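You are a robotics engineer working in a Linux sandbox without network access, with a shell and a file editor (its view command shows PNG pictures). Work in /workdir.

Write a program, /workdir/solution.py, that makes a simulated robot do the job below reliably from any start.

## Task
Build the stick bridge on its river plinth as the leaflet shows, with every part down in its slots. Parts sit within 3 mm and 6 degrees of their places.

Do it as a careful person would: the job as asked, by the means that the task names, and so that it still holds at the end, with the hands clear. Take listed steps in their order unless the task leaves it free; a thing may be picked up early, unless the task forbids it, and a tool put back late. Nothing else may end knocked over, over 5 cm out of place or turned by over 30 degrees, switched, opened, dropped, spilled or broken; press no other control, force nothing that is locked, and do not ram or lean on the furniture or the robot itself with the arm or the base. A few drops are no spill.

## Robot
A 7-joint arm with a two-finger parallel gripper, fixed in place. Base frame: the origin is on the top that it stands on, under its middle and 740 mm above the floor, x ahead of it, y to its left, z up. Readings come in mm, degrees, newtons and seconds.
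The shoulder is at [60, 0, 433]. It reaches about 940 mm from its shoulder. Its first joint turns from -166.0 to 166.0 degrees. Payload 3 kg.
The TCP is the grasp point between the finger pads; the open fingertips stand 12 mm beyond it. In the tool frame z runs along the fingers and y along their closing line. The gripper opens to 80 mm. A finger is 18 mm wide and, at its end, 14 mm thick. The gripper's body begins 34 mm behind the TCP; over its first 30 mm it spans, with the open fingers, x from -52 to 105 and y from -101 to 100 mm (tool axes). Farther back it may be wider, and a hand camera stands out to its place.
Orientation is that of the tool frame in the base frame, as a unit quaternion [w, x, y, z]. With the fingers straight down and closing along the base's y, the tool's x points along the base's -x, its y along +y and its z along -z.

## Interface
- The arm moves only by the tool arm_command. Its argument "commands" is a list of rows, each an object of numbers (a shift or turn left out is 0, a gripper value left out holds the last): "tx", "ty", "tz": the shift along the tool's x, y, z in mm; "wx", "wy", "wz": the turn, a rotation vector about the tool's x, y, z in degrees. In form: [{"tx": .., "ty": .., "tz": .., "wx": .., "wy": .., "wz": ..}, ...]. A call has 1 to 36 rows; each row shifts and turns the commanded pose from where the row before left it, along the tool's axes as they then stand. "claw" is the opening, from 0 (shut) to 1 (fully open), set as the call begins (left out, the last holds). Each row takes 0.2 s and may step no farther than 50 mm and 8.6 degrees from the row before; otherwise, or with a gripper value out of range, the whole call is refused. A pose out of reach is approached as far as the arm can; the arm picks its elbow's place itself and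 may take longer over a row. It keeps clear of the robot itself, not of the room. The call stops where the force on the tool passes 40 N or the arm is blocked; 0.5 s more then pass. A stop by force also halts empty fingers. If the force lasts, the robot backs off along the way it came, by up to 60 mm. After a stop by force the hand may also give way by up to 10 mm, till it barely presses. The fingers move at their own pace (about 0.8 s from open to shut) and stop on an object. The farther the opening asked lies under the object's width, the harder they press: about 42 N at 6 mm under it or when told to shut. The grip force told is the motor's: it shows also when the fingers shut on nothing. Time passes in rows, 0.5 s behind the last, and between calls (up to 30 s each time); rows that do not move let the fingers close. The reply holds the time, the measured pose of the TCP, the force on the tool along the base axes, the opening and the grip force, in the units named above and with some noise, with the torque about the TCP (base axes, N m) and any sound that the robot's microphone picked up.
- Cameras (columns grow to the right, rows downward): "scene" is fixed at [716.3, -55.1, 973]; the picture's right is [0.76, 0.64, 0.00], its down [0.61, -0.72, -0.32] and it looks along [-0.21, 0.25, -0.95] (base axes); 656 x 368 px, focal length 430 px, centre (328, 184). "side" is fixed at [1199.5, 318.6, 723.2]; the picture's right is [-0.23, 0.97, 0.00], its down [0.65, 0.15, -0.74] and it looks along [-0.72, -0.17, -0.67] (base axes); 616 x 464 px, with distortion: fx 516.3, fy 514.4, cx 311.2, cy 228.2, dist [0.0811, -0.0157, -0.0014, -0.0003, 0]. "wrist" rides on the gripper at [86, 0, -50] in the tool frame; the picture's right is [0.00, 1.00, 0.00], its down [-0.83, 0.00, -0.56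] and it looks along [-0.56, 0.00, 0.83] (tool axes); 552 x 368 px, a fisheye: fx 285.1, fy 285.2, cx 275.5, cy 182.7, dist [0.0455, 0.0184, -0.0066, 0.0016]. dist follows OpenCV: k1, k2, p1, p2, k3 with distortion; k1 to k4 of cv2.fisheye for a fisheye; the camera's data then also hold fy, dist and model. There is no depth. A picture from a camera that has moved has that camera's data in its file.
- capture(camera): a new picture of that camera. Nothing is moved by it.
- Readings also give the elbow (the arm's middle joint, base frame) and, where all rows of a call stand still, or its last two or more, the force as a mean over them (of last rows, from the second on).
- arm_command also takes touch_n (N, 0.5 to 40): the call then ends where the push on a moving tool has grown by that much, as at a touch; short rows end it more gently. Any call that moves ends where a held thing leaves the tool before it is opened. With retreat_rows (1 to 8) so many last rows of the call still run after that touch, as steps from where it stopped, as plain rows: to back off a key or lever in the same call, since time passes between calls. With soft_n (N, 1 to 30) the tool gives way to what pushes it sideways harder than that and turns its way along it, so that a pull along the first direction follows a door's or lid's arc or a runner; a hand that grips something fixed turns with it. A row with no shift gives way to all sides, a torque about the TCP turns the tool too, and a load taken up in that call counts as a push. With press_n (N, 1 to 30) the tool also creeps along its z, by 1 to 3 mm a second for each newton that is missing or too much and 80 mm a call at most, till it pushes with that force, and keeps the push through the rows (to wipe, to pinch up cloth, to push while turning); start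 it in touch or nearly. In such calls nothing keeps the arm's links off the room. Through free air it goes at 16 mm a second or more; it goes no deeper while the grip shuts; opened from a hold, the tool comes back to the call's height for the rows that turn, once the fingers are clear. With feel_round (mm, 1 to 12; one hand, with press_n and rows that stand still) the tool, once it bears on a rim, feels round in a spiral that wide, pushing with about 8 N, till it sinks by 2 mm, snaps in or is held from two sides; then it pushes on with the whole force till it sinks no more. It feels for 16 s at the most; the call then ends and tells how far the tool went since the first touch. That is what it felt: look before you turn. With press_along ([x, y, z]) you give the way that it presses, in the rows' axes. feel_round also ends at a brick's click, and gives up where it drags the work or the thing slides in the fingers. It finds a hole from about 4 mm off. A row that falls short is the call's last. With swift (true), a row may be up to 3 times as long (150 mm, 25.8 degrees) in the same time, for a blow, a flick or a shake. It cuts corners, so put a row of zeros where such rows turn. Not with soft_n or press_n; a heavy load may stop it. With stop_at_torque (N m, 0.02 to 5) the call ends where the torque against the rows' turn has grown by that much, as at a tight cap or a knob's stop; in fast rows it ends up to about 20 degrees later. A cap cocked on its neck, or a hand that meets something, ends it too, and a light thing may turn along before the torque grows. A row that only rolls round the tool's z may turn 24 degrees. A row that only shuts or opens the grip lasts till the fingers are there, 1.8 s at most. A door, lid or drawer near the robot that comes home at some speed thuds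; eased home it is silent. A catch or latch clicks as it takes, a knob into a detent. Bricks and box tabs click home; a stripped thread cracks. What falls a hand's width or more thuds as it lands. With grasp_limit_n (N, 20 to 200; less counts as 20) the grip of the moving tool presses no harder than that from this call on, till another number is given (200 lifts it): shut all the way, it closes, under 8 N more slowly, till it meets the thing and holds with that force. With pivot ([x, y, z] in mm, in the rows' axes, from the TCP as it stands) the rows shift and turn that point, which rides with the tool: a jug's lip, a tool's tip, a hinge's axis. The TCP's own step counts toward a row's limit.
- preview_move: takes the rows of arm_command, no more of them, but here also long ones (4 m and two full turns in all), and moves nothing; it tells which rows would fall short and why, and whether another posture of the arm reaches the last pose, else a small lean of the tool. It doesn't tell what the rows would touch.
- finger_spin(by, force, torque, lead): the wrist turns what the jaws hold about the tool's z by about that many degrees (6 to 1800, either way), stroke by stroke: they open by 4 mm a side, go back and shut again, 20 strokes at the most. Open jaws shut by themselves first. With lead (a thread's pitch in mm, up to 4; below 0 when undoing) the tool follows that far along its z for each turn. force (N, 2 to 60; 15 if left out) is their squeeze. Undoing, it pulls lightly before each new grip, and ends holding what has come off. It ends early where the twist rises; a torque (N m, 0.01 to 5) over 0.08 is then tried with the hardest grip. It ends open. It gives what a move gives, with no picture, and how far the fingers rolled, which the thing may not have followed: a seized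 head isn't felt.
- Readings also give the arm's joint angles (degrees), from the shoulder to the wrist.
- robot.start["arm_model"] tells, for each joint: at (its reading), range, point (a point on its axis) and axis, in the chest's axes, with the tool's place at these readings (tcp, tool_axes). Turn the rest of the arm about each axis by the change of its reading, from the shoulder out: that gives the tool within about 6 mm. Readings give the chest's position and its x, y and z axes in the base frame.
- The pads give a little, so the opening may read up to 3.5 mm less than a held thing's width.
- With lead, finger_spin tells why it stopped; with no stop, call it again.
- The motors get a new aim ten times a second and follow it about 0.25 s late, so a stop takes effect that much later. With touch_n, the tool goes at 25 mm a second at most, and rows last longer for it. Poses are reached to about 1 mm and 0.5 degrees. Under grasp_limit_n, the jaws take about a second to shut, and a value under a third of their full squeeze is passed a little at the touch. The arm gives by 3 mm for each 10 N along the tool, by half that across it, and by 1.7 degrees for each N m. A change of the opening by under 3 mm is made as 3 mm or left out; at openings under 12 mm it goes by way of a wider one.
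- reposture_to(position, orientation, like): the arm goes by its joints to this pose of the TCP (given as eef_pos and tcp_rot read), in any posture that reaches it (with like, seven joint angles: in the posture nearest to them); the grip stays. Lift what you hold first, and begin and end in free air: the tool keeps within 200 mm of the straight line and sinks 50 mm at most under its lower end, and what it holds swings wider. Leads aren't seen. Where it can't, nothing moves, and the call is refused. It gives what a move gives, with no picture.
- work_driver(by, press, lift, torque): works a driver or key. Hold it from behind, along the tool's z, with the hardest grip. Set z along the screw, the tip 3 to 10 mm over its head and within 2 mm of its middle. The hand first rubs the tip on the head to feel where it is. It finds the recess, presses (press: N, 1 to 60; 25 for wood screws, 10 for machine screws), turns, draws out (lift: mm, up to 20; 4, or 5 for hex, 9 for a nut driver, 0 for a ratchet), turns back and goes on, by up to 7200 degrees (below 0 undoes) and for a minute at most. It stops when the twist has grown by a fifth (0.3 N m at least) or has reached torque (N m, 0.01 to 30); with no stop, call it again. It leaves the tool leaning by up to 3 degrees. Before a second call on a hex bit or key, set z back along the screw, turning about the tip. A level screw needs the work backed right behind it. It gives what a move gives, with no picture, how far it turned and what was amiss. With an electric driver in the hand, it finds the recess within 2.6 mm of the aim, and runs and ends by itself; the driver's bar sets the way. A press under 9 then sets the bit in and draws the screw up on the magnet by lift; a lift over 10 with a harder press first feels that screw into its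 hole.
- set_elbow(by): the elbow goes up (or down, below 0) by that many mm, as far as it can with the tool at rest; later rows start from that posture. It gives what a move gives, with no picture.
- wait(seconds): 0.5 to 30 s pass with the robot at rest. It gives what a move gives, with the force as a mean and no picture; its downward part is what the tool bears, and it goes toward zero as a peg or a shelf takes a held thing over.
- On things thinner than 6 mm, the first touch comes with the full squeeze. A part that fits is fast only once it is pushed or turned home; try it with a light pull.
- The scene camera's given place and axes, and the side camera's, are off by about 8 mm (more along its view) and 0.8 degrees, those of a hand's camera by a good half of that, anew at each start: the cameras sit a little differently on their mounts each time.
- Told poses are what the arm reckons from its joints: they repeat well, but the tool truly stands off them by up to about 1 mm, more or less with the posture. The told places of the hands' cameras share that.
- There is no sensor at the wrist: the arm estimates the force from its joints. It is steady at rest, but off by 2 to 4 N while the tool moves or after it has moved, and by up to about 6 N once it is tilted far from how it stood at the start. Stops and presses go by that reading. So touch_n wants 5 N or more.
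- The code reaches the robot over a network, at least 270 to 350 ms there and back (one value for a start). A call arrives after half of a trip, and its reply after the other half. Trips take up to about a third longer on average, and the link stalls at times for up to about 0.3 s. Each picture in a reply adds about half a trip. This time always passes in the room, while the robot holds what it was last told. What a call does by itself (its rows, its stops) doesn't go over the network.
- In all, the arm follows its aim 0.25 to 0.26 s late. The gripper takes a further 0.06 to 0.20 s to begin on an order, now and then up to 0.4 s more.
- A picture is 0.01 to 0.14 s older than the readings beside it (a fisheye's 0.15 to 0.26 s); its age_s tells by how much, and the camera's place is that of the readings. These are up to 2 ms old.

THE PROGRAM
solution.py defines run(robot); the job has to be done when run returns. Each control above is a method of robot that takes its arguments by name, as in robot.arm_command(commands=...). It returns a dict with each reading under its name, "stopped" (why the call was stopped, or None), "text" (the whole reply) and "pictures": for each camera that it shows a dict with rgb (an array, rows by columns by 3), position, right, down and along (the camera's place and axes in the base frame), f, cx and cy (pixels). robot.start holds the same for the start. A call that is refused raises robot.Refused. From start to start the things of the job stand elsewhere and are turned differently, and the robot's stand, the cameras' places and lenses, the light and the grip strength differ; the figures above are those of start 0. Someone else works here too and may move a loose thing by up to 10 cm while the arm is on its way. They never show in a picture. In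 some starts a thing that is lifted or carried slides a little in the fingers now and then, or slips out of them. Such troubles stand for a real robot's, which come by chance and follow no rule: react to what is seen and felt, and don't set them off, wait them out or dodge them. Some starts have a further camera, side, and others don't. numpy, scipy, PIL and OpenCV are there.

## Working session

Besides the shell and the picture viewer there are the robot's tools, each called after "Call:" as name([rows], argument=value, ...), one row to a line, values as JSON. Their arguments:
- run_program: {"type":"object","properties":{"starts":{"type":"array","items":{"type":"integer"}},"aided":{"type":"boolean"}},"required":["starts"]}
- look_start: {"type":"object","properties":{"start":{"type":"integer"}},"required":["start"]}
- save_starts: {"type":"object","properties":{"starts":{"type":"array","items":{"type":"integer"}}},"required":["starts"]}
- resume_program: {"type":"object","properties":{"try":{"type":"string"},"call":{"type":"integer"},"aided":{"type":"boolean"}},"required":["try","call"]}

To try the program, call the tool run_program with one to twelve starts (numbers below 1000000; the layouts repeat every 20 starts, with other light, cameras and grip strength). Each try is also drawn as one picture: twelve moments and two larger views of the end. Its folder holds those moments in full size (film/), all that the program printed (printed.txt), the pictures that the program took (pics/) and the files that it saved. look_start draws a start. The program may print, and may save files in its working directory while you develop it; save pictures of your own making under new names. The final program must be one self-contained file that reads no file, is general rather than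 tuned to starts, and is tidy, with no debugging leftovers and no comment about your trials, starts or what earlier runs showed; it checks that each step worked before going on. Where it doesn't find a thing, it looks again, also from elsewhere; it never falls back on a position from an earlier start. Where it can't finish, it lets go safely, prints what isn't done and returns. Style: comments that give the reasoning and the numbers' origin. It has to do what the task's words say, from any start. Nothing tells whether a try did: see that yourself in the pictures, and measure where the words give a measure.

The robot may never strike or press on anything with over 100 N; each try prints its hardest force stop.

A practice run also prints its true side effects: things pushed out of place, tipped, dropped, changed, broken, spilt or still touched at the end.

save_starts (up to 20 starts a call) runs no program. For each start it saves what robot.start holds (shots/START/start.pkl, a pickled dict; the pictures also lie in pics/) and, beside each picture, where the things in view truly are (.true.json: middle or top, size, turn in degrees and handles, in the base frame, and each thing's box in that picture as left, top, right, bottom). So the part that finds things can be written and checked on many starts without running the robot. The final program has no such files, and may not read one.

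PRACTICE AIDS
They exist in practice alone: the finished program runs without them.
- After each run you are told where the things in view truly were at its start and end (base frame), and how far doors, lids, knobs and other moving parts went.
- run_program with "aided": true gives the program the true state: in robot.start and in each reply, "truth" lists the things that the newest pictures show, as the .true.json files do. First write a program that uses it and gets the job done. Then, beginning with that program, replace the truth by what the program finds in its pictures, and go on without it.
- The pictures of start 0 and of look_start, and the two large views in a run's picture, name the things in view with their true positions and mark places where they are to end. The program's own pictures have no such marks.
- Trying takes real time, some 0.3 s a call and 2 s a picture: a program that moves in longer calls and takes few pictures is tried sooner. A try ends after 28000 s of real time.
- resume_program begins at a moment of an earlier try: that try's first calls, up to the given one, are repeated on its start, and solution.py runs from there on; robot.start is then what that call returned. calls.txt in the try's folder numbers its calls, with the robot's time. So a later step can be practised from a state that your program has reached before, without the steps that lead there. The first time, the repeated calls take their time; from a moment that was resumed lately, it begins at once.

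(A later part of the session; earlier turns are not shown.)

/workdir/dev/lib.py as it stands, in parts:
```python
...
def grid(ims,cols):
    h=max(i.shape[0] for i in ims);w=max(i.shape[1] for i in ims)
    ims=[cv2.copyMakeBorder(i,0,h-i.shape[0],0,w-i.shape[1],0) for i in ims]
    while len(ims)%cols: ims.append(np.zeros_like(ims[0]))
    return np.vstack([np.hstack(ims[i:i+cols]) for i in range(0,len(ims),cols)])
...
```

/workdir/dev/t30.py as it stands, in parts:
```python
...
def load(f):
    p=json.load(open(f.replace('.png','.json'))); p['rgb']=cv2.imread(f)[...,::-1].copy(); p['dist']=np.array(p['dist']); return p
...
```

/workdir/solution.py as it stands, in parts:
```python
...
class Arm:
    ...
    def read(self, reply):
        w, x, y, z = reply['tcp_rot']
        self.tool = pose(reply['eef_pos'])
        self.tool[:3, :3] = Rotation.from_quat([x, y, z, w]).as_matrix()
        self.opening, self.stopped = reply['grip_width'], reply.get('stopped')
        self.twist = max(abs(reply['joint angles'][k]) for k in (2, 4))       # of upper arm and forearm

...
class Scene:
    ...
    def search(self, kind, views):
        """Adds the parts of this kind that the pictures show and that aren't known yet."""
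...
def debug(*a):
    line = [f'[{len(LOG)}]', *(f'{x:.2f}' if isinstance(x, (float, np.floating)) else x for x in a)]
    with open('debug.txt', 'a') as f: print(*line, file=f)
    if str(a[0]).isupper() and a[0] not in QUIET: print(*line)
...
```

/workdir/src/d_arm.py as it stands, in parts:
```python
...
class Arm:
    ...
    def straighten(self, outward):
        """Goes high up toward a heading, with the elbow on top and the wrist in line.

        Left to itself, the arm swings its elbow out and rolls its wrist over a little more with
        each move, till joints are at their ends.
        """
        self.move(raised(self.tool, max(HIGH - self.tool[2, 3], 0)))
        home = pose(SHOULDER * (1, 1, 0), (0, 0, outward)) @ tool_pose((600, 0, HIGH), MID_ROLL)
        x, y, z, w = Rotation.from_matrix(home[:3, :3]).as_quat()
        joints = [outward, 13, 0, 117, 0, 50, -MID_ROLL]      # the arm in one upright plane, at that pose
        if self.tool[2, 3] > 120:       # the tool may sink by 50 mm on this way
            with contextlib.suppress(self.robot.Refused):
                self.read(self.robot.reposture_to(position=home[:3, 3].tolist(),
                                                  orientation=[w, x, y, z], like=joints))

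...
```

Call:
run_program(starts=[653,618,700,701,709,712,714,715])

```text
start 653: the program ran to its end; ended at 523 s after 270 calls; force stops 0; side effects: none; picture: runs/044_start653/film.png
truly, at the start (base frame, mm): bridge pier middle [466.0, 453.0, 39.0], turned -45.0 degrees; bridge pier middle [381.0, 368.0, 39.0], turned -45.0 degrees; bridge pier middle [296.0, 284.0, 39.0], turned -45.0 degrees; road deck middle [236.0, 205.0, 31.0], turned -45.0 degrees; road deck middle [338.0, 103.0, 31.0], turned -45.0 degrees; side truss middle [597.0, 457.0, 57.0], turned -45.0 degrees; side truss middle [643.0, 503.0, 57.0], turned -45.0 degrees; cross tie middle [189.0, 148.0, 26.0], turned -135.0 degrees; cross tie middle [281.0, 56.0, 26.0], turned -135.0 degrees; cross tie middle [199.0, 66.0, 26.0], turned -135.0 degrees; red craft board middle [441.0, 308.0, 18.0], turned -135.0 degrees
truly, at the end (base frame, mm): bridge pier middle [553.0, 358.0, 43.0], turned 45.0 degrees; bridge pier middle [473.0, 277.0, 43.0], turned 45.0 degrees; bridge pier middle [393.0, 196.0, 43.0], turned 45.0 degrees; road deck middle [433.0, 237.0, 57.0], turned 46.0 degrees; road deck middle [513.0, 318.0, 57.0], turned -135.0 degrees; side truss middle [497.0, 254.0, 83.0], turned -135.0 degrees; side truss middle [450.0, 301.0, 83.0], turned -135.0 degrees; cross tie middle [514.0, 318.0, 114.0], turned -135.0 degrees; cross tie middle [474.0, 278.0, 114.0], turned -135.0 degrees; cross tie middle [434.0, 237.0, 114.0], turned -135.0 degrees; river plinth middle [473.0, 277.0, 25.0], turned -135.0 degrees; red craft board middle [441.0, 308.0, 18.0], turned -135.0 degrees; stick bridge leaflet middle [714.0, 144.0, 133.0], turned -145.0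 degrees
The bridge is built: all parts are down in their slots.
calls 270 pictures 61 previews 16 t [522.6] cpu 48

start 618: the program ran to its end; ended at 512 s after 265 calls; force stops 0; side effects: none; picture: runs/044_start618/film.png
truly, at the start (base frame, mm): bridge pier middle [400.0, -241.0, 39.0], turned 90.0 degrees; bridge pier middle [520.0, -241.0, 39.0], turned 90.0 degrees; bridge pier middle [640.0, -241.0, 39.0], turned 90.0 degrees; road deck middle [738.0, -228.0, 31.0], turned 90.0 degrees; road deck middle [738.0, -84.0, 31.0], turned 90.0 degrees; side truss middle [305.0, -151.0, 57.0], turned 90.0 degrees; side truss middle [240.0, -151.0, 57.0], turned 90.0 degrees; cross tie middle [812.0, -221.0, 26.0], turned 0.0 degrees; cross tie middle [812.0, -91.0, 26.0], turned 0.0 degrees; cross tie middle [862.0, -156.0, 26.0], turned 0.0 degrees
truly, at the end (base frame, mm): bridge pier middle [407.0, -111.0, 43.0], turned 180.0 degrees; bridge pier middle [521.0, -112.0, 43.0], turned 180.0 degrees; bridge pier middle [635.0, -113.0, 43.0], turned 180.0 degrees; road deck middle [578.0, -113.0, 57.0], turned 0.0 degrees; road deck middle [464.0, -112.0, 57.0], turned 0.0 degrees; side truss middle [521.0, -79.0, 83.0], turned 0.0 degrees; side truss middle [521.0, -145.0, 83.0], turned 180.0 degrees; cross tie middle [464.0, -112.0, 114.0], turned 0.0 degrees; cross tie middle [521.0, -112.0, 114.0], turned 0.0 degrees; cross tie middle [578.0, -112.0, 114.0], turned 0.0 degrees; river plinth middle [520.0, -112.0, 25.0], turned 0.0 degrees; red craft board middle [520.0, -156.0, 18.0], turned 0.0 degrees; stick bridge leaflet middle [506.0, 165.0, 133.0], turned 15.0 degrees
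The bridge is built: all parts are down in their slots.
calls 265 pictures 61 previews 16 t [512.1] cpu 45

start 700: the program ran to its end; ended at 513 s after 265 calls; force stops 0; side effects: none; picture: runs/044_start700/film.png
truly, at the start (base frame, mm): bridge pier middle [489.0, 77.0, 39.0], turned 135.0 degrees; bridge pier middle [573.0, 162.0, 39.0], turned 135.0 degrees; bridge pier middle [658.0, 247.0, 39.0], turned 135.0 degrees; road deck middle [718.0, 325.0, 31.0], turned 135.0 degrees; road deck middle [617.0, 427.0, 31.0], turned 135.0 degrees; side truss middle [358.0, 74.0, 57.0], turned 135.0 degrees; side truss middle [312.0, 28.0, 57.0], turned 135.0 degrees; cross tie middle [766.0, 383.0, 26.0], turned 45.0 degrees; cross tie middle [674.0, 475.0, 26.0], turned 45.0 degrees; cross tie middle [755.0, 464.0, 26.0], turned 45.0 degrees
truly, at the end (base frame, mm): bridge pier middle [402.0, 173.0, 43.0], turned -135.0 degrees; bridge pier middle [482.0, 254.0, 43.0], turned -135.0 degrees; bridge pier middle [563.0, 335.0, 43.0], turned -135.0 degrees; road deck middle [522.0, 294.0, 57.0], turned 45.0 degrees; road deck middle [443.0, 213.0, 57.0], turned 45.0 degrees; side truss middle [459.0, 277.0, 83.0], turned 45.0 degrees; side truss middle [505.0, 230.0, 83.0], turned -135.0 degrees; cross tie middle [442.0, 214.0, 114.0], turned 44.0 degrees; cross tie middle [482.0, 254.0, 114.0], turned 44.0 degrees; cross tie middle [522.0, 294.0, 114.0], turned 44.0 degrees; river plinth middle [482.0, 254.0, 25.0], turned 45.0 degrees; red craft board middle [513.0, 222.0, 18.0], turned 45.0 degrees; stick bridge leaflet middle [253.0, 444.0, 133.0], turned 42.0 degrees
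The bridge is built: all parts are down in their slots.
calls 265 pictures 62 previews 16 t [512.7] cpu 53

start 701: the program ran to its end; ended at 593 s after 304 calls; force stops 0; side effects: none; picture: runs/044_start701/film.png
truly, at the start (base frame, mm): bridge pier middle [466.0, 453.0, 39.0], turned -45.0 degrees; bridge pier middle [381.0, 368.0, 39.0], turned -45.0 degrees; bridge pier middle [296.0, 283.0, 39.0], turned -45.0 degrees; road deck middle [236.0, 205.0, 31.0], turned -45.0 degrees; road deck middle [338.0, 103.0, 31.0], turned -45.0 degrees; side truss middle [597.0, 457.0, 57.0], turned -45.0 degrees; side truss middle [643.0, 503.0, 57.0], turned -45.0 degrees; cross tie middle [189.0, 148.0, 26.0], turned -135.0 degrees; cross tie middle [281.0, 56.0, 26.0], turned -135.0 degrees; cross tie middle [199.0, 66.0, 26.0], turned -135.0 degrees; river plinth middle [473.0, 276.0, 25.0], turned -135.0 degrees; stick bridge leaflet middle [761.0, 169.0, 133.0], turned -132.0 degrees; red craft board middle [441.0, 308.0, 18.0], turned -135.0 degrees
truly, at the end (base frame, mm): bridge pier middle [554.0, 357.0, 43.0], turned 45.0 degrees; bridge pier middle [473.0, 277.0, 43.0], turned 45.0 degrees; bridge pier middle [392.0, 196.0, 43.0], turned 45.0 degrees; road deck middle [433.0, 236.0, 57.0], turned 45.0 degrees; road deck middle [514.0, 317.0, 57.0], turned 45.0 degrees; side truss middle [496.0, 253.0, 83.0], turned -135.0 degrees; side truss middle [450.0, 300.0, 83.0], turned -135.0 degrees; cross tie middle [514.0, 317.0, 114.0], turned -136.0 degrees; cross tie middle [473.0, 276.0, 114.0], turned -136.0 degrees; cross tie middle [433.0, 236.0, 114.0], turned -136.0 degrees; river plinth middle [473.0, 276.0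, 25.0], turned -135.0 degrees; red craft board middle [441.0, 308.0, 18.0], turned -135.0 degrees; stick bridge leaflet middle [761.0, 169.0, 133.0], turned -132.0 degrees
Once more: the tie at (335, 117, 118) slipped out of the fingers
The bridge is built: all parts are down in their slots.
calls 304 pictures 70 previews 25 t [592.7] cpu 62

start 709: the program ran to its end; ended at 537 s after 275 calls; force stops 0; side effects: none; picture: runs/044_start709/film.png
truly, at the start (base frame, mm): bridge pier middle [391.0, 300.0, 39.0], turned 180.0 degrees; bridge pier middle [391.0, 420.0, 39.0], turned 180.0 degrees; bridge pier middle [391.0, 540.0, 39.0], turned 180.0 degrees; road deck middle [378.0, 638.0, 31.0], turned 180.0 degrees; road deck middle [234.0, 638.0, 31.0], turned 180.0 degrees; side truss middle [301.0, 205.0, 57.0], turned 180.0 degrees; side truss middle [301.0, 140.0, 57.0], turned 180.0 degrees; cross tie middle [371.0, 712.0, 26.0], turned 90.0 degrees; cross tie middle [241.0, 712.0, 26.0], turned 90.0 degrees; cross tie middle [306.0, 762.0, 26.0], turned 90.0 degrees; stick bridge leaflet middle [-5.0, 470.0, 133.0], turned 83.0 degrees; river plinth middle [261.0, 420.0, 25.0], turned 90.0 degrees; red craft board middle [306.0, 420.0, 18.0], turned 90.0 degrees
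truly, at the end (base frame, mm): bridge pier middle [262.0, 307.0, 43.0], turned -90.0 degrees; bridge pier middle [262.0, 421.0, 43.0], turned -90.0 degrees; bridge pier middle [262.0, 535.0, 43.0], turned -90.0 degrees; road deck middle [263.0, 478.0, 57.0], turned 90.0 degrees; road deck middle [262.0, 364.0, 57.0], turned 90.0 degrees; side truss middle [229.0, 421.0, 83.0], turned -90.0 degrees; side truss middle [295.0, 420.0, 83.0], turned -90.0 degrees; cross tie middle [262.0, 363.0, 114.0], turned 90.0 degrees; cross tie middle [262.0, 421.0, 114.0], turned 90.0 degrees; cross tie middle [263.0, 477.0, 114.0], turned 90.0 degrees; river plinth middle [262.0, 421.0, 25.0], turned 90.0 degrees; red craft board middle [306.0, 420.0, 18.0], turned 90.0 degrees; stick bridge leaflet middle [-5.0, 470.0, 133.0], turned 83.0 degrees
The bridge is built: all parts are down in their slots.
calls 275 pictures 62 previews 16 t [537.2] cpu 49

start 712: the program ran to its end; ended at 527 s after 280 calls; force stops 0; side effects: none; picture: runs/044_start712/film.png
truly, at the start (base frame, mm): bridge pier middle [441.0, 300.0, 39.0], turned 180.0 degrees; bridge pier middle [441.0, 420.0, 39.0], turned 180.0 degrees; bridge pier middle [441.0, 540.0, 39.0], turned 180.0 degrees; road deck middle [428.0, 638.0, 31.0], turned 180.0 degrees; road deck middle [284.0, 638.0, 31.0], turned 180.0 degrees; side truss middle [351.0, 205.0, 57.0], turned 180.0 degrees; side truss middle [351.0, 140.0, 57.0], turned 180.0 degrees; cross tie middle [421.0, 712.0, 26.0], turned 90.0 degrees; cross tie middle [291.0, 712.0, 26.0], turned 90.0 degrees; cross tie middle [356.0, 762.0, 26.0], turned 90.0 degrees; stick bridge leaflet middle [15.0, 483.0, 133.0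], turned 102.0 degrees; river plinth middle [311.0, 420.0, 25.0], turned 90.0 degrees; red craft board middle [356.0, 420.0, 18.0], turned 90.0 degrees
truly, at the end (base frame, mm): bridge pier middle [311.0, 307.0, 43.0], turned -90.0 degrees; bridge pier middle [311.0, 421.0, 43.0], turned -90.0 degrees; bridge pier middle [311.0, 535.0, 43.0], turned -90.0 degrees; road deck middle [311.0, 478.0, 57.0], turned 90.0 degrees; road deck middle [311.0, 364.0, 57.0], turned 90.0 degrees; side truss middle [278.0, 421.0, 83.0], turned -90.0 degrees; side truss middle [344.0, 421.0, 83.0], turned -90.0 degrees; cross tie middle [311.0, 365.0, 114.0], turned 90.0 degrees; cross tie middle [312.0, 421.0, 114.0], turned 90.0 degrees; cross tie middle [311.0, 479.0, 114.0], turned 90.0 degrees; river plinth middle [312.0, 421.0, 25.0], turned 90.0 degrees; red craft board middle [356.0, 420.0, 18.0], turned 90.0 degrees; stick bridge leaflet middle [15.0, 483.0, 133.0], turned 102.0 degrees
The bridge is built: all parts are down in their slots.
calls 280 pictures 61 previews 16 t [527.2] cpu 53

start 714: the program ran to its end; ended at 572 s after 293 calls; force stops 0; side effects: none; picture: runs/044_start714/film.png
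truly, at the start (base frame, mm): bridge pier middle [400.0, -241.0, 39.0], turned 90.0 degrees; bridge pier middle [520.0, -241.0, 39.0], turned 90.0 degrees; bridge pier middle [640.0, -241.0, 39.0], turned 90.0 degrees; road deck middle [738.0, -228.0, 31.0], turned 90.0 degrees; road deck middle [738.0, -84.0, 31.0], turned 90.0 degrees; side truss middle [305.0, -151.0, 57.0], turned 90.0 degrees; side truss middle [240.0, -151.0, 57.0], turned 90.0 degrees; cross tie middle [812.0, -221.0, 26.0], turned 0.0 degrees; cross tie middle [812.0, -91.0, 26.0], turned 0.0 degrees; cross tie middle [862.0, -156.0, 26.0], turned 0.0 degrees; stick bridge leaflet middle [484.0, 159.0, 133.0], turned -7.0 degrees; river plinth middle [520.0, -111.0, 25.0], turned 0.0 degrees
truly, at the end (base frame, mm): bridge pier middle [406.0, -111.0, 43.0], turned 180.0 degrees; bridge pier middle [520.0, -111.0, 43.0], turned 180.0 degrees; bridge pier middle [634.0, -111.0, 43.0], turned 180.0 degrees; road deck middle [578.0, -111.0, 57.0], turned 0.0 degrees; road deck middle [464.0, -111.0, 57.0], turned 0.0 degrees; side truss middle [521.0, -78.0, 83.0], turned 0.0 degrees; side truss middle [521.0, -144.0, 83.0], turned 180.0 degrees; cross tie middle [464.0, -111.0, 114.0], turned 0.0 degrees; cross tie middle [521.0, -111.0, 114.0], turned 0.0 degrees; cross tie middle [578.0, -111.0, 114.0], turned -1.0 degrees; river plinth middle [520.0, -111.0, 25.0], turned 0.0 degrees; red craft board middle [520.0, -156.0, 18.0], turned 0.0 degrees; stick bridge leaflet middle [484.0, 159.0, 133.0], turned -7.0 degrees
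Once more: the pier at (400, -241, 98) slipped out of the fingers
The bridge is built: all parts are down in their slots.
calls 293 pictures 66 previews 21 t [572.0] cpu 61

start 715: the program ran to its end; ended at 530 s after 276 calls; force stops 0; side effects: none; picture: runs/044_start715/film.png
truly, at the start (base frame, mm): bridge pier middle [650.0, 291.0, 39.0], turned -90.0 degrees; bridge pier middle [530.0, 291.0, 39.0], turned -90.0 degrees; bridge pier middle [410.0, 291.0, 39.0], turned -90.0 degrees; road deck middle [312.0, 278.0, 31.0], turned -90.0 degrees; road deck middle [312.0, 134.0, 31.0], turned -90.0 degrees; side truss middle [745.0, 201.0, 57.0], turned -90.0 degrees; side truss middle [810.0, 201.0, 57.0], turned -90.0 degrees; cross tie middle [238.0, 271.0, 26.0], turned 180.0 degrees; cross tie middle [238.0, 141.0, 26.0], turned -180.0 degrees; cross tie middle [188.0, 206.0, 26.0], turned 180.0 degrees; stick bridge leaflet middle [576.0, -114.0, 133.0], turned 168.0 degrees; river plinth middle [530.0, 161.0, 25.0], turned -180.0 degrees
truly, at the end (base frame, mm): bridge pier middle [644.0, 161.0, 43.0], turned 0.0 degrees; bridge pier middle [530.0, 161.0, 43.0], turned 0.0 degrees; bridge pier middle [415.0, 161.0, 43.0], turned 0.0 degrees; road deck middle [473.0, 161.0, 57.0], turned -180.0 degrees; road deck middle [587.0, 162.0, 57.0], turned -180.0 degrees; side truss middle [530.0, 128.0, 83.0], turned -180.0 degrees; side truss middle [530.0, 194.0, 83.0], turned -180.0 degrees; cross tie middle [530.0, 161.0, 114.0], turned 180.0 degrees; cross tie middle [587.0, 161.0, 114.0], turned 180.0 degrees; cross tie middle [473.0, 161.0, 114.0], turned 180.0 degrees; river plinth middle [530.0, 161.0,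 25.0], turned -180.0 degrees; red craft board middle [530.0, 206.0, 18.0], turned -180.0 degrees; stick bridge leaflet middle [576.0, -114.0, 133.0], turned 168.0 degrees
The bridge is built: all parts are down in their slots.
calls 276 pictures 62 previews 18 t [529.9] cpu 54
```

```bash
cd /workdir/dev; python3 - <<'E'
from lib import *
fs=sorted(glob.glob('/workdir/runs/043_start618/pics/*wrist.png'))
P=[json.load(open(f.replace('.png','.json')))['position'] for f in fs]
sel=[(f,p) for f,p in zip(fs,P) if p[0]>690 and int(f.split('/')[-1][:3])>250]
print([(f.split('/')[-1][:3],np.round(p).tolist()) for f,p in sel])
ims=[]
for f,p in sel[:12]:
    im=cv2.resize(cv2.imread(f),None,fx=.6,fy=.6); cv2.putText(im,f.split('/')[-1][:3],(5,20),0,.7,(0,0,255),2); ims.append(im)
cv2.imwrite('/tmp/a.png',grid(ims,4))
E
```

```text
[('256', [849.0, -95.0, 219.0]), ('280', [776.0, -188.0, 97.0]), ('302', [806.0, -289.0, 218.0]), ('305', [704.0, -133.0, 218.0]), ('309', [895.0, -173.0, 247.0]), ('360', [716.0, -171.0, 132.0])]
```

View /tmp/a.png

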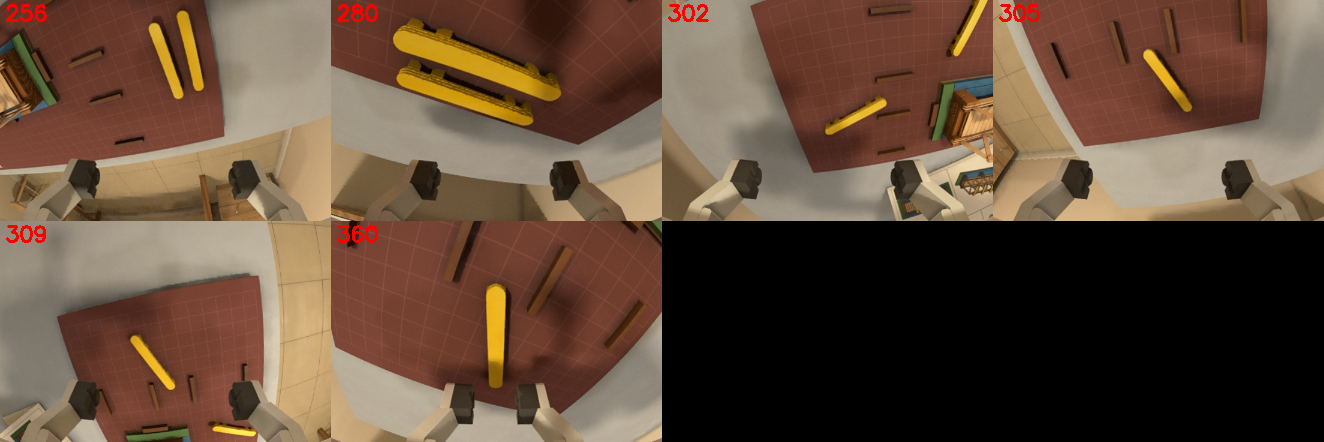

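```bash
cd /workdir/dev; python3 - <<'E'
from lib import *
fs=sorted(glob.glob('/workdir/runs/043_start618/pics/*wrist.png'))
sel=[f for f in fs if 235<int(f.split('/')[-1][:3])<302]
print([(f.split('/')[-1][:3],np.round(json.load(open(f.replace('.png','.json')))['position']).tolist()) for f in sel])
ims=[]
for f in sel[:12]:
    im=cv2.resize(cv2.imread(f),None,fx=.6,fy=.6); cv2.putText(im,f.split('/')[-1][:3],(5,20),0,.7,(0,0,255),2); ims.append(im)
cv2.imwrite('/tmp/a.png',grid(ims,4))
E
```

```text
[('241', [811.0, -274.0, 158.0]), ('246', [775.0, -348.0, 219.0]), ('249', [874.0, -239.0, 247.0]), ('253', [688.0, -185.0, 219.0]), ('256', [849.0, -95.0, 219.0]), ('262', [549.0, 17.0, 249.0]), ('265', [392.0, -82.0, 248.0]), ('268', [488.0, -240.0, 251.0]), ('271', [647.0, -142.0, 249.0]), ('280', [776.0, -188.0, 97.0]), ('298', [596.0, -310.0, 131.0])]
```

View /tmp/a.png

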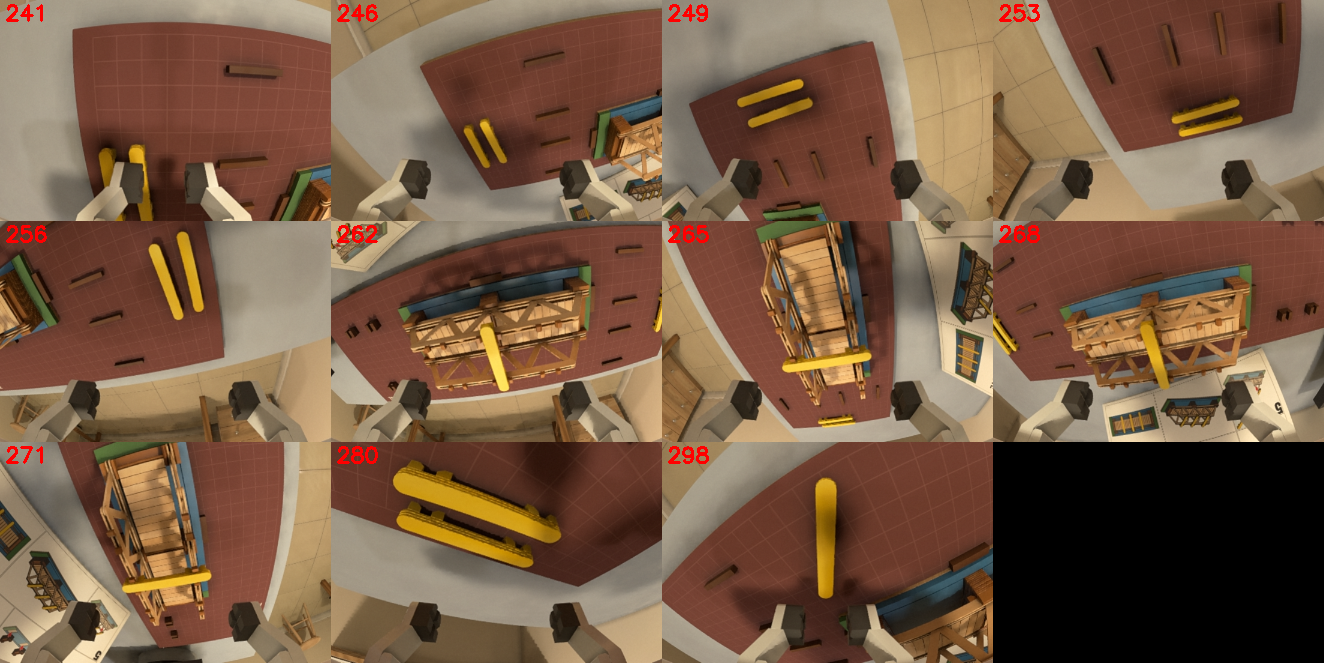

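```bash
cd /workdir; python3 - <<'E'
import re,glob,collections,numpy as np
from scipy.spatial.transform import Rotation as Ro
C=collections.Counter(); n=0; L=[]
for f in sorted(glob.glob('runs/0*/debug.txt')):
    d=f.rsplit('/',1)[0]
    if 'practice harness' in open(d+'/solution.py').read(): tag='H'
    else: tag='N'; n+=1
    kind=None
    for l in open(f):
        if m:=re.search(r'retry the (\w+) at \(([^)]*)\) slipped',l): kind=m.group(1); at=m.group(2)
        if kind and (m:=re.search(r'HUNT '+kind+r' \[([^\]]*)\] ([\d.]+)',l)) and float(m.group(2))>0.4:
            v=np.array(m.group(1).split(),float); z=Ro.from_rotvec(v[3:],degrees=True).as_matrix()[2]
            how='up' if z[2]>.9 else 'over' if z[2]<-.9 else 'side' if abs(z[1])>.9 else 'end' if abs(z[0])>.9 else 'tilt'
            C[tag,kind,how]+=1
            if kind=='tie': L.append((d[5:],tag,at,v[:3].round().tolist(),how))
            kind=None
print(n); [print(k,v) for k,v in sorted(C.items())]; [print(x) for x in L]
E
sed -n '/def ways/,/puts = /p' src/f_job.py
```

```text
105
('N', 'deck', 'over') 1
('N', 'deck', 'up') 4
('N', 'pier', 'side') 6
('N', 'pier', 'up') 11
('N', 'tie', 'up') 1
('N', 'truss', 'up') 1
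('044_start701', 'N', '335, 117, 118', [260.0, 18.0, -0.0], 'up')
    def ways(self, part, start, stage):
        """The grips that take a part from a pose to a stage, each with the numbers of such goals."""
        ranks = {grip: toil(grip, start) + effort(start @ grip.approach) for grip in stage.grips}
        for grip in sorted(ranks, key=ranks.get):
            take = start @ grip.approach
            if ranks[grip] < np.inf and grip not in self.failed_grips and self.fits(take, grip.opening, part):
                puts = [release @ grip.on_part for release, _ in stage.goals]
```

Call:
run_program(starts=[1002,1003,1006,1008,1009,1010,1011,1015,1016,1018,1019,1033])

```text
start 1002: the program ran to its end; ended at 511 s after 274 calls; force stops 0; side effects: none; picture: runs/045_start1002/film.png
truly, at the start (base frame, mm): bridge pier middle [489.0, 77.0, 39.0], turned 135.0 degrees; bridge pier middle [573.0, 162.0, 39.0], turned 135.0 degrees; bridge pier middle [658.0, 247.0, 39.0], turned 135.0 degrees; road deck middle [718.0, 325.0, 31.0], turned 135.0 degrees; road deck middle [617.0, 427.0, 31.0], turned 135.0 degrees; side truss middle [358.0, 74.0, 57.0], turned 135.0 degrees; side truss middle [312.0, 28.0, 57.0], turned 135.0 degrees; cross tie middle [766.0, 383.0, 26.0], turned 45.0 degrees; cross tie middle [674.0, 475.0, 26.0], turned 45.0 degrees; cross tie middle [755.0, 464.0, 26.0], turned 45.0 degrees; stick bridge leaflet middle [324.0, 446.0, 133.0], turned 46.0 degrees; river plinth middle [481.0, 254.0, 25.0], turned 45.0 degrees; red craft board middle [513.0, 222.0, 18.0], turned 45.0 degrees
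truly, at the end (base frame, mm): bridge pier middle [402.0, 173.0, 43.0], turned -135.0 degrees; bridge pier middle [482.0, 254.0, 43.0], turned -135.0 degrees; bridge pier middle [563.0, 335.0, 43.0], turned -135.0 degrees; road deck middle [523.0, 295.0, 57.0], turned 45.0 degrees; road deck middle [442.0, 213.0, 57.0], turned 45.0 degrees; side truss middle [459.0, 278.0, 83.0], turned 45.0 degrees; side truss middle [506.0, 231.0, 83.0], turned -135.0 degrees; cross tie middle [442.0, 214.0, 114.0], turned 45.0 degrees; cross tie middle [482.0, 254.0, 114.0], turned 45.0 degrees; cross tie middle [523.0, 294.0, 114.0], turned 44.0 degrees; river plinth middle [482.0, 254.0, 25.0], turned 45.0 degrees; red craft board middle [513.0, 222.0, 18.0], turned 45.0 degrees; stick bridge leaflet middle [324.0, 446.0, 133.0], turned 46.0 degrees
The bridge is built: all parts are down in their slots.
calls 274 pictures 61 previews 16 t [511.2] cpu 47

start 1003: the program ran to its end; ended at 650 s after 331 calls; force stops 0; side effects: none; picture: runs/045_start1003/film.png
truly, at the start (base frame, mm): bridge pier middle [466.0, 453.0, 39.0], turned -45.0 degrees; bridge pier middle [381.0, 368.0, 39.0], turned -45.0 degrees; bridge pier middle [296.0, 283.0, 39.0], turned -45.0 degrees; road deck middle [236.0, 205.0, 31.0], turned -45.0 degrees; road deck middle [338.0, 103.0, 31.0], turned -45.0 degrees; side truss middle [597.0, 457.0, 57.0], turned -45.0 degrees; side truss middle [643.0, 503.0, 57.0], turned -45.0 degrees; cross tie middle [189.0, 148.0, 26.0], turned -135.0 degrees; cross tie middle [281.0, 56.0, 26.0], turned -135.0 degrees; cross tie middle [199.0, 66.0, 26.0], turned -135.0 degrees; red craft board middle [441.0, 308.0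, 18.0], turned -135.0 degrees; river plinth middle [473.0, 276.0, 25.0], turned -135.0 degrees
truly, at the end (base frame, mm): bridge pier middle [554.0, 357.0, 43.0], turned 45.0 degrees; bridge pier middle [474.0, 276.0, 43.0], turned 45.0 degrees; bridge pier middle [393.0, 196.0, 43.0], turned 45.0 degrees; road deck middle [434.0, 237.0, 57.0], turned 45.0 degrees; road deck middle [514.0, 317.0, 57.0], turned -135.0 degrees; side truss middle [497.0, 253.0, 83.0], turned -135.0 degrees; side truss middle [450.0, 300.0, 83.0], turned -135.0 degrees; cross tie middle [514.0, 316.0, 114.0], turned -135.0 degrees; cross tie middle [474.0, 277.0, 114.0], turned -135.0 degrees; cross tie middle [433.0, 237.0, 114.0], turned -135.0 degrees; river plinth middle [473.0, 276.0, 25.0], turned -135.0 degrees; red craft board middle [441.0, 308.0, 18.0], turned -135.0 degrees; stick bridge leaflet middle [727.0, 155.0, 133.0], turned -140.0 degrees
Once more: the pier at (487, 424, 99) slipped out of the fingers
Once more: moved: pier at (381, 368, 19)
The bridge is built: all parts are down in their slots.
calls 331 pictures 77 previews 30 t [650.1] cpu 71

start 1006: the program ran to its end; ended at 582 s after 305 calls; force stops 0; side effects: none; picture: runs/045_start1006/film.png
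truly, at the start (base frame, mm): bridge pier middle [400.0, -241.0, 39.0], turned 90.0 degrees; bridge pier middle [520.0, -241.0, 39.0], turned 90.0 degrees; bridge pier middle [640.0, -241.0, 39.0], turned 90.0 degrees; road deck middle [738.0, -228.0, 31.0], turned 90.0 degrees; road deck middle [738.0, -84.0, 31.0], turned 90.0 degrees; side truss middle [305.0, -151.0, 57.0], turned 90.0 degrees; side truss middle [240.0, -151.0, 57.0], turned 90.0 degrees; cross tie middle [812.0, -221.0, 26.0], turned 0.0 degrees; cross tie middle [812.0, -91.0, 26.0], turned 0.0 degrees; cross tie middle [862.0, -156.0, 26.0], turned 0.0 degrees; river plinth middle [520.0, -111.0, 25.0], turned 0.0 degrees; red craft board middle [520.0, -156.0, 18.0], turned 0.0 degrees; stick bridge leaflet middle [562.0, 194.0, 133.0], turned 7.0 degrees
truly, at the end (base frame, mm): bridge pier middle [407.0, -111.0, 43.0], turned 180.0 degrees; bridge pier middle [520.0, -111.0, 43.0], turned 180.0 degrees; bridge pier middle [635.0, -111.0, 43.0], turned 180.0 degrees; road deck middle [578.0, -112.0, 57.0], turned 0.0 degrees; road deck middle [464.0, -111.0, 57.0], turned -1.0 degrees; side truss middle [521.0, -78.0, 83.0], turned 0.0 degrees; side truss middle [520.0, -144.0, 83.0], turned 180.0 degrees; cross tie middle [464.0, -111.0, 114.0], turned -1.0 degrees; cross tie middle [521.0, -112.0, 114.0], turned -1.0 degrees; cross tie middle [577.0, -111.0, 114.0], turned 0.0 degrees; river plinth middle [520.0, -111.0, 25.0], turned 0.0 degrees; red craft board middle [520.0, -156.0, 18.0], turned 0.0 degrees; stick bridge leaflet middle [562.0, 194.0, 133.0], turned 7.0 degrees
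[178] AGAIN truss at (520, -147, 63) 9.53 9.83
Once more: moved: tie at (812, -93, 18)
The bridge is built: all parts are down in their slots.
calls 305 pictures 74 previews 25 t [582.1] cpu 63

start 1008: the program ran to its end; ended at 755 s after 342 calls; force stops 0; side effects: none; picture: runs/045_start1008/film.png
truly, at the start (base frame, mm): bridge pier middle [466.0, 453.0, 39.0], turned -45.0 degrees; bridge pier middle [381.0, 368.0, 39.0], turned -45.0 degrees; bridge pier middle [296.0, 283.0, 39.0], turned -45.0 degrees; road deck middle [236.0, 205.0, 31.0], turned -45.0 degrees; road deck middle [338.0, 103.0, 31.0], turned -45.0 degrees; side truss middle [597.0, 457.0, 57.0], turned -45.0 degrees; side truss middle [643.0, 503.0, 57.0], turned -45.0 degrees; cross tie middle [189.0, 148.0, 26.0], turned -135.0 degrees; cross tie middle [281.0, 56.0, 26.0], turned -135.0 degrees; cross tie middle [199.0, 66.0, 26.0], turned -135.0 degrees; red craft board middle [441.0, 308.0, 18.0], turned -135.0 degrees; river plinth middle [473.0, 276.0, 25.0], turned -135.0 degrees
truly, at the end (base frame, mm): bridge pier middle [555.0, 356.0, 43.0], turned 45.0 degrees; bridge pier middle [474.0, 276.0, 43.0], turned 45.0 degrees; bridge pier middle [393.0, 195.0, 43.0], turned 45.0 degrees; road deck middle [433.0, 236.0, 57.0], turned 45.0 degrees; road deck middle [514.0, 316.0, 57.0], turned -135.0 degrees; side truss middle [497.0, 253.0, 83.0], turned -135.0 degrees; side truss middle [451.0, 299.0, 83.0], turned -135.0 degrees; cross tie middle [434.0, 236.0, 114.0], turned 45.0 degrees; cross tie middle [474.0, 276.0, 114.0], turned -135.0 degrees; cross tie middle [515.0, 316.0, 114.0], turned -135.0 degrees; river plinth middle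 [474.0, 276.0, 25.0], turned -135.0 degrees; red craft board middle [441.0, 308.0, 18.0], turned -135.0 degrees; stick bridge leaflet middle [716.0, 144.0, 133.0], turned -146.0 degrees
Once more: moved: tie at (189, 147, 19)
[242] SHOVE tie at (220, 92, 21) [-0.5   0.87  0.  ] 30.68 270 20
[297] RELAY [-33.     0.    17.39 173.87  -0.    46.59] [ 120.   -125.     -0.06   -0.08   -0.03   30.  ]
The bridge is built: all parts are down in their slots.
calls 342 pictures 75 previews 32 t [754.7] cpu 216

start 1009: the program ran to its end; ended at 525 s after 272 calls; force stops 0; side effects: none; picture: runs/045_start1009/film.png
truly, at the start (base frame, mm): bridge pier middle [391.0, 300.0, 39.0], turned 180.0 degrees; bridge pier middle [391.0, 420.0, 39.0], turned 180.0 degrees; bridge pier middle [391.0, 540.0, 39.0], turned 180.0 degrees; road deck middle [378.0, 638.0, 31.0], turned 180.0 degrees; road deck middle [234.0, 638.0, 31.0], turned 180.0 degrees; side truss middle [301.0, 205.0, 57.0], turned 180.0 degrees; side truss middle [301.0, 140.0, 57.0], turned 180.0 degrees; cross tie middle [371.0, 712.0, 26.0], turned 90.0 degrees; cross tie middle [241.0, 712.0, 26.0], turned 90.0 degrees; cross tie middle [306.0, 762.0, 26.0], turned 90.0 degrees; red craft board middle [306.0, 420.0, 18.0], turned 90.0 degrees; river plinth middle [261.0, 420.0, 25.0], turned 90.0 degrees
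truly, at the end (base frame, mm): bridge pier middle [261.0, 306.0, 43.0], turned -90.0 degrees; bridge pier middle [261.0, 420.0, 43.0], turned -91.0 degrees; bridge pier middle [262.0, 535.0, 43.0], turned -90.0 degrees; road deck middle [262.0, 478.0, 57.0], turned 90.0 degrees; road deck middle [262.0, 364.0, 57.0], turned 90.0 degrees; side truss middle [229.0, 421.0, 83.0], turned -90.0 degrees; side truss middle [294.0, 420.0, 83.0], turned -90.0 degrees; cross tie middle [261.0, 363.0, 114.0], turned 89.0 degrees; cross tie middle [261.0, 421.0, 114.0], turned 89.0 degrees; cross tie middle [262.0, 478.0, 114.0], turned 88.0 degrees; river plinth middle [262.0, 420.0, 25.0], turned 90.0 degrees; red craft board middle [306.0, 420.0, 18.0], turned 90.0 degrees; stick bridge leaflet middle [-5.0, 470.0, 133.0], turned 83.0 degrees
The bridge is built: all parts are down in their slots.
calls 272 pictures 63 previews 16 t [524.9] cpu 61

start 1010: the program ran to its end; ended at 571 s after 288 calls; force stops 0; side effects: none; picture: runs/045_start1010/film.png
truly, at the start (base frame, mm): bridge pier middle [466.0, 453.0, 39.0], turned -45.0 degrees; bridge pier middle [381.0, 368.0, 39.0], turned -45.0 degrees; bridge pier middle [296.0, 283.0, 39.0], turned -45.0 degrees; road deck middle [236.0, 205.0, 31.0], turned -45.0 degrees; road deck middle [338.0, 103.0, 31.0], turned -45.0 degrees; side truss middle [597.0, 457.0, 57.0], turned -45.0 degrees; side truss middle [643.0, 503.0, 57.0], turned -45.0 degrees; cross tie middle [189.0, 148.0, 26.0], turned -135.0 degrees; cross tie middle [281.0, 56.0, 26.0], turned -135.0 degrees; cross tie middle [199.0, 66.0, 26.0], turned -135.0 degrees; red craft board middle [441.0, 308.0, 18.0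], turned -135.0 degrees; river plinth middle [473.0, 276.0, 25.0], turned -135.0 degrees
truly, at the end (base frame, mm): bridge pier middle [555.0, 357.0, 43.0], turned 45.0 degrees; bridge pier middle [474.0, 277.0, 43.0], turned 45.0 degrees; bridge pier middle [393.0, 196.0, 43.0], turned 45.0 degrees; road deck middle [434.0, 236.0, 57.0], turned 45.0 degrees; road deck middle [514.0, 317.0, 57.0], turned -135.0 degrees; side truss middle [498.0, 253.0, 83.0], turned -135.0 degrees; side truss middle [451.0, 300.0, 83.0], turned -135.0 degrees; cross tie middle [515.0, 317.0, 114.0], turned -135.0 degrees; cross tie middle [474.0, 277.0, 114.0], turned -135.0 degrees; cross tie middle [434.0, 236.0, 114.0], turned -135.0 degrees; river plinth middle [474.0, 277.0, 25.0], turned -135.0 degrees; red craft board middle [441.0, 308.0, 18.0], turned -135.0 degrees; stick bridge leaflet middle [733.0, 137.0, 133.0], turned -147.0 degrees
Once more: moved: pier at (466, 453, 19)
The bridge is built: all parts are down in their slots.
calls 288 pictures 67 previews 21 t [570.8] cpu 59

start 1011: the program ran to its end; ended at 511 s after 271 calls; force stops 0; side effects: none; picture: runs/045_start1011/film.png
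truly, at the start (base frame, mm): bridge pier middle [441.0, 300.0, 39.0], turned 180.0 degrees; bridge pier middle [441.0, 420.0, 39.0], turned 180.0 degrees; bridge pier middle [441.0, 540.0, 39.0], turned 180.0 degrees; road deck middle [428.0, 638.0, 31.0], turned 180.0 degrees; road deck middle [284.0, 638.0, 31.0], turned 180.0 degrees; side truss middle [351.0, 205.0, 57.0], turned 180.0 degrees; side truss middle [351.0, 140.0, 57.0], turned 180.0 degrees; cross tie middle [421.0, 712.0, 26.0], turned 90.0 degrees; cross tie middle [291.0, 712.0, 26.0], turned 90.0 degrees; cross tie middle [356.0, 762.0, 26.0], turned 90.0 degrees; stick bridge leaflet middle [33.0, 508.0, 133.0], turned 91.0 degrees; river plinth middle [311.0, 420.0, 25.0], turned 90.0 degrees; red craft board middle [356.0, 420.0, 18.0], turned 90.0 degrees
truly, at the end (base frame, mm): bridge pier middle [312.0, 306.0, 43.0], turned -90.0 degrees; bridge pier middle [311.0, 420.0, 43.0], turned -90.0 degrees; bridge pier middle [311.0, 534.0, 43.0], turned -90.0 degrees; road deck middle [311.0, 477.0, 57.0], turned 90.0 degrees; road deck middle [312.0, 363.0, 57.0], turned 90.0 degrees; side truss middle [278.0, 420.0, 83.0], turned -90.0 degrees; side truss middle [344.0, 421.0, 83.0], turned -90.0 degrees; cross tie middle [312.0, 364.0, 114.0], turned 90.0 degrees; cross tie middle [312.0, 421.0, 114.0], turned 91.0 degrees; cross tie middle [311.0, 477.0, 114.0], turned 90.0 degrees; river plinth middle [311.0, 420.0, 25.0], turned 90.0 degrees; red craft board middle [356.0, 420.0, 18.0], turned 90.0 degrees; stick bridge leaflet middle [33.0, 508.0, 133.0], turned 91.0 degrees
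The bridge is built: all parts are down in their slots.
calls 271 pictures 61 previews 16 t [510.5] cpu 46

start 1015: the program ran to its end; ended at 521 s after 281 calls; force stops 0; side effects: none; picture: runs/045_start1015/film.png
truly, at the start (base frame, mm): bridge pier middle [650.0, 291.0, 39.0], turned -90.0 degrees; bridge pier middle [530.0, 291.0, 39.0], turned -90.0 degrees; bridge pier middle [410.0, 291.0, 39.0], turned -90.0 degrees; road deck middle [312.0, 278.0, 31.0], turned -90.0 degrees; road deck middle [312.0, 134.0, 31.0], turned -90.0 degrees; side truss middle [745.0, 201.0, 57.0], turned -90.0 degrees; side truss middle [810.0, 201.0, 57.0], turned -90.0 degrees; cross tie middle [238.0, 271.0, 26.0], turned 180.0 degrees; cross tie middle [238.0, 141.0, 26.0], turned -180.0 degrees; cross tie middle [188.0, 206.0, 26.0], turned 180.0 degrees; stick bridge leaflet middle [576.0, -114.0, 133.0], turned 168.0 degrees
truly, at the end (base frame, mm): bridge pier middle [645.0, 160.0, 43.0], turned 0.0 degrees; bridge pier middle [530.0, 160.0, 43.0], turned 0.0 degrees; bridge pier middle [417.0, 160.0, 43.0], turned 0.0 degrees; road deck middle [473.0, 161.0, 57.0], turned -180.0 degrees; road deck middle [588.0, 160.0, 57.0], turned -180.0 degrees; side truss middle [531.0, 127.0, 83.0], turned -180.0 degrees; side truss middle [530.0, 193.0, 83.0], turned -180.0 degrees; cross tie middle [531.0, 160.0, 114.0], turned -179.0 degrees; cross tie middle [588.0, 160.0, 114.0], turned -180.0 degrees; cross tie middle [473.0, 160.0, 114.0], turned -179.0 degrees; river plinth middle [530.0, 160.0, 25.0], turned 180.0 degrees; red craft board middle [530.0, 206.0, 18.0], turned -180.0 degrees; stick bridge leaflet middle [576.0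, -114.0, 133.0], turned 168.0 degrees
[223] AGAIN tie at (586, 162, 109) -2.37 4.97
The bridge is built: all parts are down in their slots.
calls 281 pictures 65 previews 18 t [520.7] cpu 50

start 1016: the program ran to its end; ended at 546 s after 286 calls; force stops 0; side effects: none; picture: runs/045_start1016/film.png
truly, at the start (base frame, mm): bridge pier middle [391.0, 300.0, 39.0], turned 180.0 degrees; bridge pier middle [391.0, 420.0, 39.0], turned 180.0 degrees; bridge pier middle [391.0, 540.0, 39.0], turned 180.0 degrees; road deck middle [378.0, 638.0, 31.0], turned 180.0 degrees; road deck middle [234.0, 638.0, 31.0], turned 180.0 degrees; side truss middle [301.0, 205.0, 57.0], turned 180.0 degrees; side truss middle [301.0, 140.0, 57.0], turned 180.0 degrees; cross tie middle [371.0, 712.0, 26.0], turned 90.0 degrees; cross tie middle [241.0, 712.0, 26.0], turned 90.0 degrees; cross tie middle [306.0, 762.0, 26.0], turned 90.0 degrees; red craft board middle [306.0, 420.0, 18.0], turned 90.0 degrees; river plinth middle [261.0, 420.0, 25.0], turned 90.0 degrees
truly, at the end (base frame, mm): bridge pier middle [262.0, 306.0, 43.0], turned -90.0 degrees; bridge pier middle [261.0, 420.0, 43.0], turned -90.0 degrees; bridge pier middle [261.0, 534.0, 43.0], turned -90.0 degrees; road deck middle [262.0, 477.0, 57.0], turned 90.0 degrees; road deck middle [261.0, 363.0, 57.0], turned 90.0 degrees; side truss middle [228.0, 420.0, 83.0], turned -90.0 degrees; side truss middle [294.0, 420.0, 83.0], turned -90.0 degrees; cross tie middle [262.0, 363.0, 114.0], turned 90.0 degrees; cross tie middle [262.0, 420.0, 114.0], turned 90.0 degrees; cross tie middle [261.0, 478.0, 114.0], turned 90.0 degrees; river plinth middle [261.0, 420.0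, 25.0], turned 90.0 degrees; red craft board middle [306.0, 420.0, 18.0], turned 90.0 degrees; stick bridge leaflet middle [12.0, 445.0, 133.0], turned 86.0 degrees
[186] AGAIN truss at (293, 419, 63) 8.79 11.18
The bridge is built: all parts are down in their slots.
calls 286 pictures 63 previews 16 t [546.0] cpu 48

start 1018: the program ran to its end; ended at 591 s after 317 calls; force stops 0; side effects: none; picture: runs/045_start1018/film.png
truly, at the start (base frame, mm): bridge pier middle [400.0, -241.0, 39.0], turned 90.0 degrees; bridge pier middle [520.0, -241.0, 39.0], turned 90.0 degrees; bridge pier middle [640.0, -241.0, 39.0], turned 90.0 degrees; road deck middle [738.0, -228.0, 31.0], turned 90.0 degrees; road deck middle [738.0, -84.0, 31.0], turned 90.0 degrees; side truss middle [305.0, -151.0, 57.0], turned 90.0 degrees; side truss middle [240.0, -151.0, 57.0], turned 90.0 degrees; cross tie middle [812.0, -221.0, 26.0], turned 0.0 degrees; cross tie middle [812.0, -91.0, 26.0], turned 0.0 degrees; cross tie middle [862.0, -156.0, 26.0], turned 0.0 degrees; stick bridge leaflet middle [506.0, 165.0, 133.0], turned 15.0 degrees; river plinth middle [520.0, -111.0, 25.0], turned 0.0 degrees
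truly, at the end (base frame, mm): bridge pier middle [406.0, -111.0, 43.0], turned 180.0 degrees; bridge pier middle [521.0, -112.0, 43.0], turned 180.0 degrees; bridge pier middle [635.0, -112.0, 43.0], turned 180.0 degrees; road deck middle [578.0, -112.0, 57.0], turned -1.0 degrees; road deck middle [464.0, -111.0, 57.0], turned -1.0 degrees; side truss middle [521.0, -79.0, 83.0], turned 0.0 degrees; side truss middle [521.0, -145.0, 83.0], turned 180.0 degrees; cross tie middle [464.0, -111.0, 114.0], turned -1.0 degrees; cross tie middle [521.0, -112.0, 114.0], turned 0.0 degrees; cross tie middle [578.0, -112.0, 114.0], turned -1.0 degrees; river plinth middle [520.0, -111.0, 25.0], turned 0.0 degrees; red craft board middle [520.0, -156.0, 18.0], turned 0.0 degrees; stick bridge leaflet middle [506.0, 165.0, 133.0], turned 15.0 degrees
Once more: moved: pier at (521, -241, 18)
[221] AGAIN truss at (521, -146, 63) 9.84 10.39
The bridge is built: all parts are down in their slots.
calls 317 pictures 75 previews 25 t [590.9] cpu 72

start 1019: the program ran to its end; ended at 523 s after 272 calls; force stops 0; side effects: none; picture: runs/045_start1019/film.png
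truly, at the start (base frame, mm): bridge pier middle [489.0, 77.0, 39.0], turned 135.0 degrees; bridge pier middle [573.0, 162.0, 39.0], turned 135.0 degrees; bridge pier middle [658.0, 247.0, 39.0], turned 135.0 degrees; road deck middle [718.0, 325.0, 31.0], turned 135.0 degrees; road deck middle [617.0, 427.0, 31.0], turned 135.0 degrees; side truss middle [358.0, 74.0, 57.0], turned 135.0 degrees; side truss middle [312.0, 28.0, 57.0], turned 135.0 degrees; cross tie middle [766.0, 383.0, 26.0], turned 45.0 degrees; cross tie middle [674.0, 475.0, 26.0], turned 45.0 degrees; cross tie middle [755.0, 464.0, 26.0], turned 45.0 degrees; stick bridge leaflet middle [327.0, 486.0, 133.0], turned 58.0 degrees; river plinth middle [481.0, 254.0, 25.0], turned 45.0 degrees
truly, at the end (base frame, mm): bridge pier middle [402.0, 173.0, 43.0], turned -135.0 degrees; bridge pier middle [482.0, 254.0, 43.0], turned -135.0 degrees; bridge pier middle [563.0, 335.0, 43.0], turned -135.0 degrees; road deck middle [523.0, 295.0, 57.0], turned 45.0 degrees; road deck middle [442.0, 213.0, 57.0], turned 45.0 degrees; side truss middle [459.0, 277.0, 83.0], turned 45.0 degrees; side truss middle [506.0, 231.0, 83.0], turned -135.0 degrees; cross tie middle [442.0, 213.0, 114.0], turned 45.0 degrees; cross tie middle [482.0, 253.0, 114.0], turned 45.0 degrees; cross tie middle [522.0, 295.0, 114.0], turned 45.0 degrees; river plinth middle [482.0, 254.0, 25.0], turned 45.0 degrees; red craft board middle [513.0, 222.0, 18.0], turned 45.0 degrees; stick bridge leaflet middle [327.0, 486.0, 133.0], turned 58.0 degrees
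The bridge is built: all parts are down in their slots.
calls 272 pictures 62 previews 16 t [522.9] cpu 50

start 1033: the program ran to its end; ended at 634 s after 323 calls; force stops 0; side effects: none; picture: runs/045_start1033/film.png
truly, at the start (base frame, mm): bridge pier middle [466.0, 453.0, 39.0], turned -45.0 degrees; bridge pier middle [381.0, 368.0, 39.0], turned -45.0 degrees; bridge pier middle [296.0, 284.0, 39.0], turned -45.0 degrees; road deck middle [236.0, 205.0, 31.0], turned -45.0 degrees; road deck middle [338.0, 103.0, 31.0], turned -45.0 degrees; side truss middle [597.0, 457.0, 57.0], turned -45.0 degrees; side truss middle [643.0, 503.0, 57.0], turned -45.0 degrees; cross tie middle [189.0, 148.0, 26.0], turned -135.0 degrees; cross tie middle [281.0, 56.0, 26.0], turned -135.0 degrees; cross tie middle [199.0, 66.0, 26.0], turned -135.0 degrees
truly, at the end (base frame, mm): bridge pier middle [392.0, 196.0, 43.0], turned -135.0 degrees; bridge pier middle [555.0, 357.0, 43.0], turned 45.0 degrees; bridge pier middle [473.0, 277.0, 43.0], turned 45.0 degrees; road deck middle [433.0, 236.0, 57.0], turned 45.0 degrees; road deck middle [515.0, 317.0, 57.0], turned 45.0 degrees; side truss middle [497.0, 254.0, 83.0], turned -135.0 degrees; side truss middle [450.0, 300.0, 83.0], turned -135.0 degrees; cross tie middle [514.0, 317.0, 114.0], turned -135.0 degrees; cross tie middle [474.0, 277.0, 114.0], turned -135.0 degrees; cross tie middle [434.0, 237.0, 114.0], turned -135.0 degrees; river plinth middle [474.0, 276.0, 25.0], turned -135.0 degrees; red craft board middle [441.0, 308.0, 18.0], turned -135.0 degrees; stick bridge leaflet middle [714.0, 144.0, 133.0], turned -145.0 degrees
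Once more: the pier at (465, 453, 98) slipped out of the fingers
[99] RELAY [ 34.     9.12  46.4  100.84 100.84 -41.77] [-116.58 -119.07    4.03   19.5    -5.25  -29.69]
The bridge is built: all parts are down in their slots.
calls 323 pictures 72 previews 27 t [633.7] cpu 77
```

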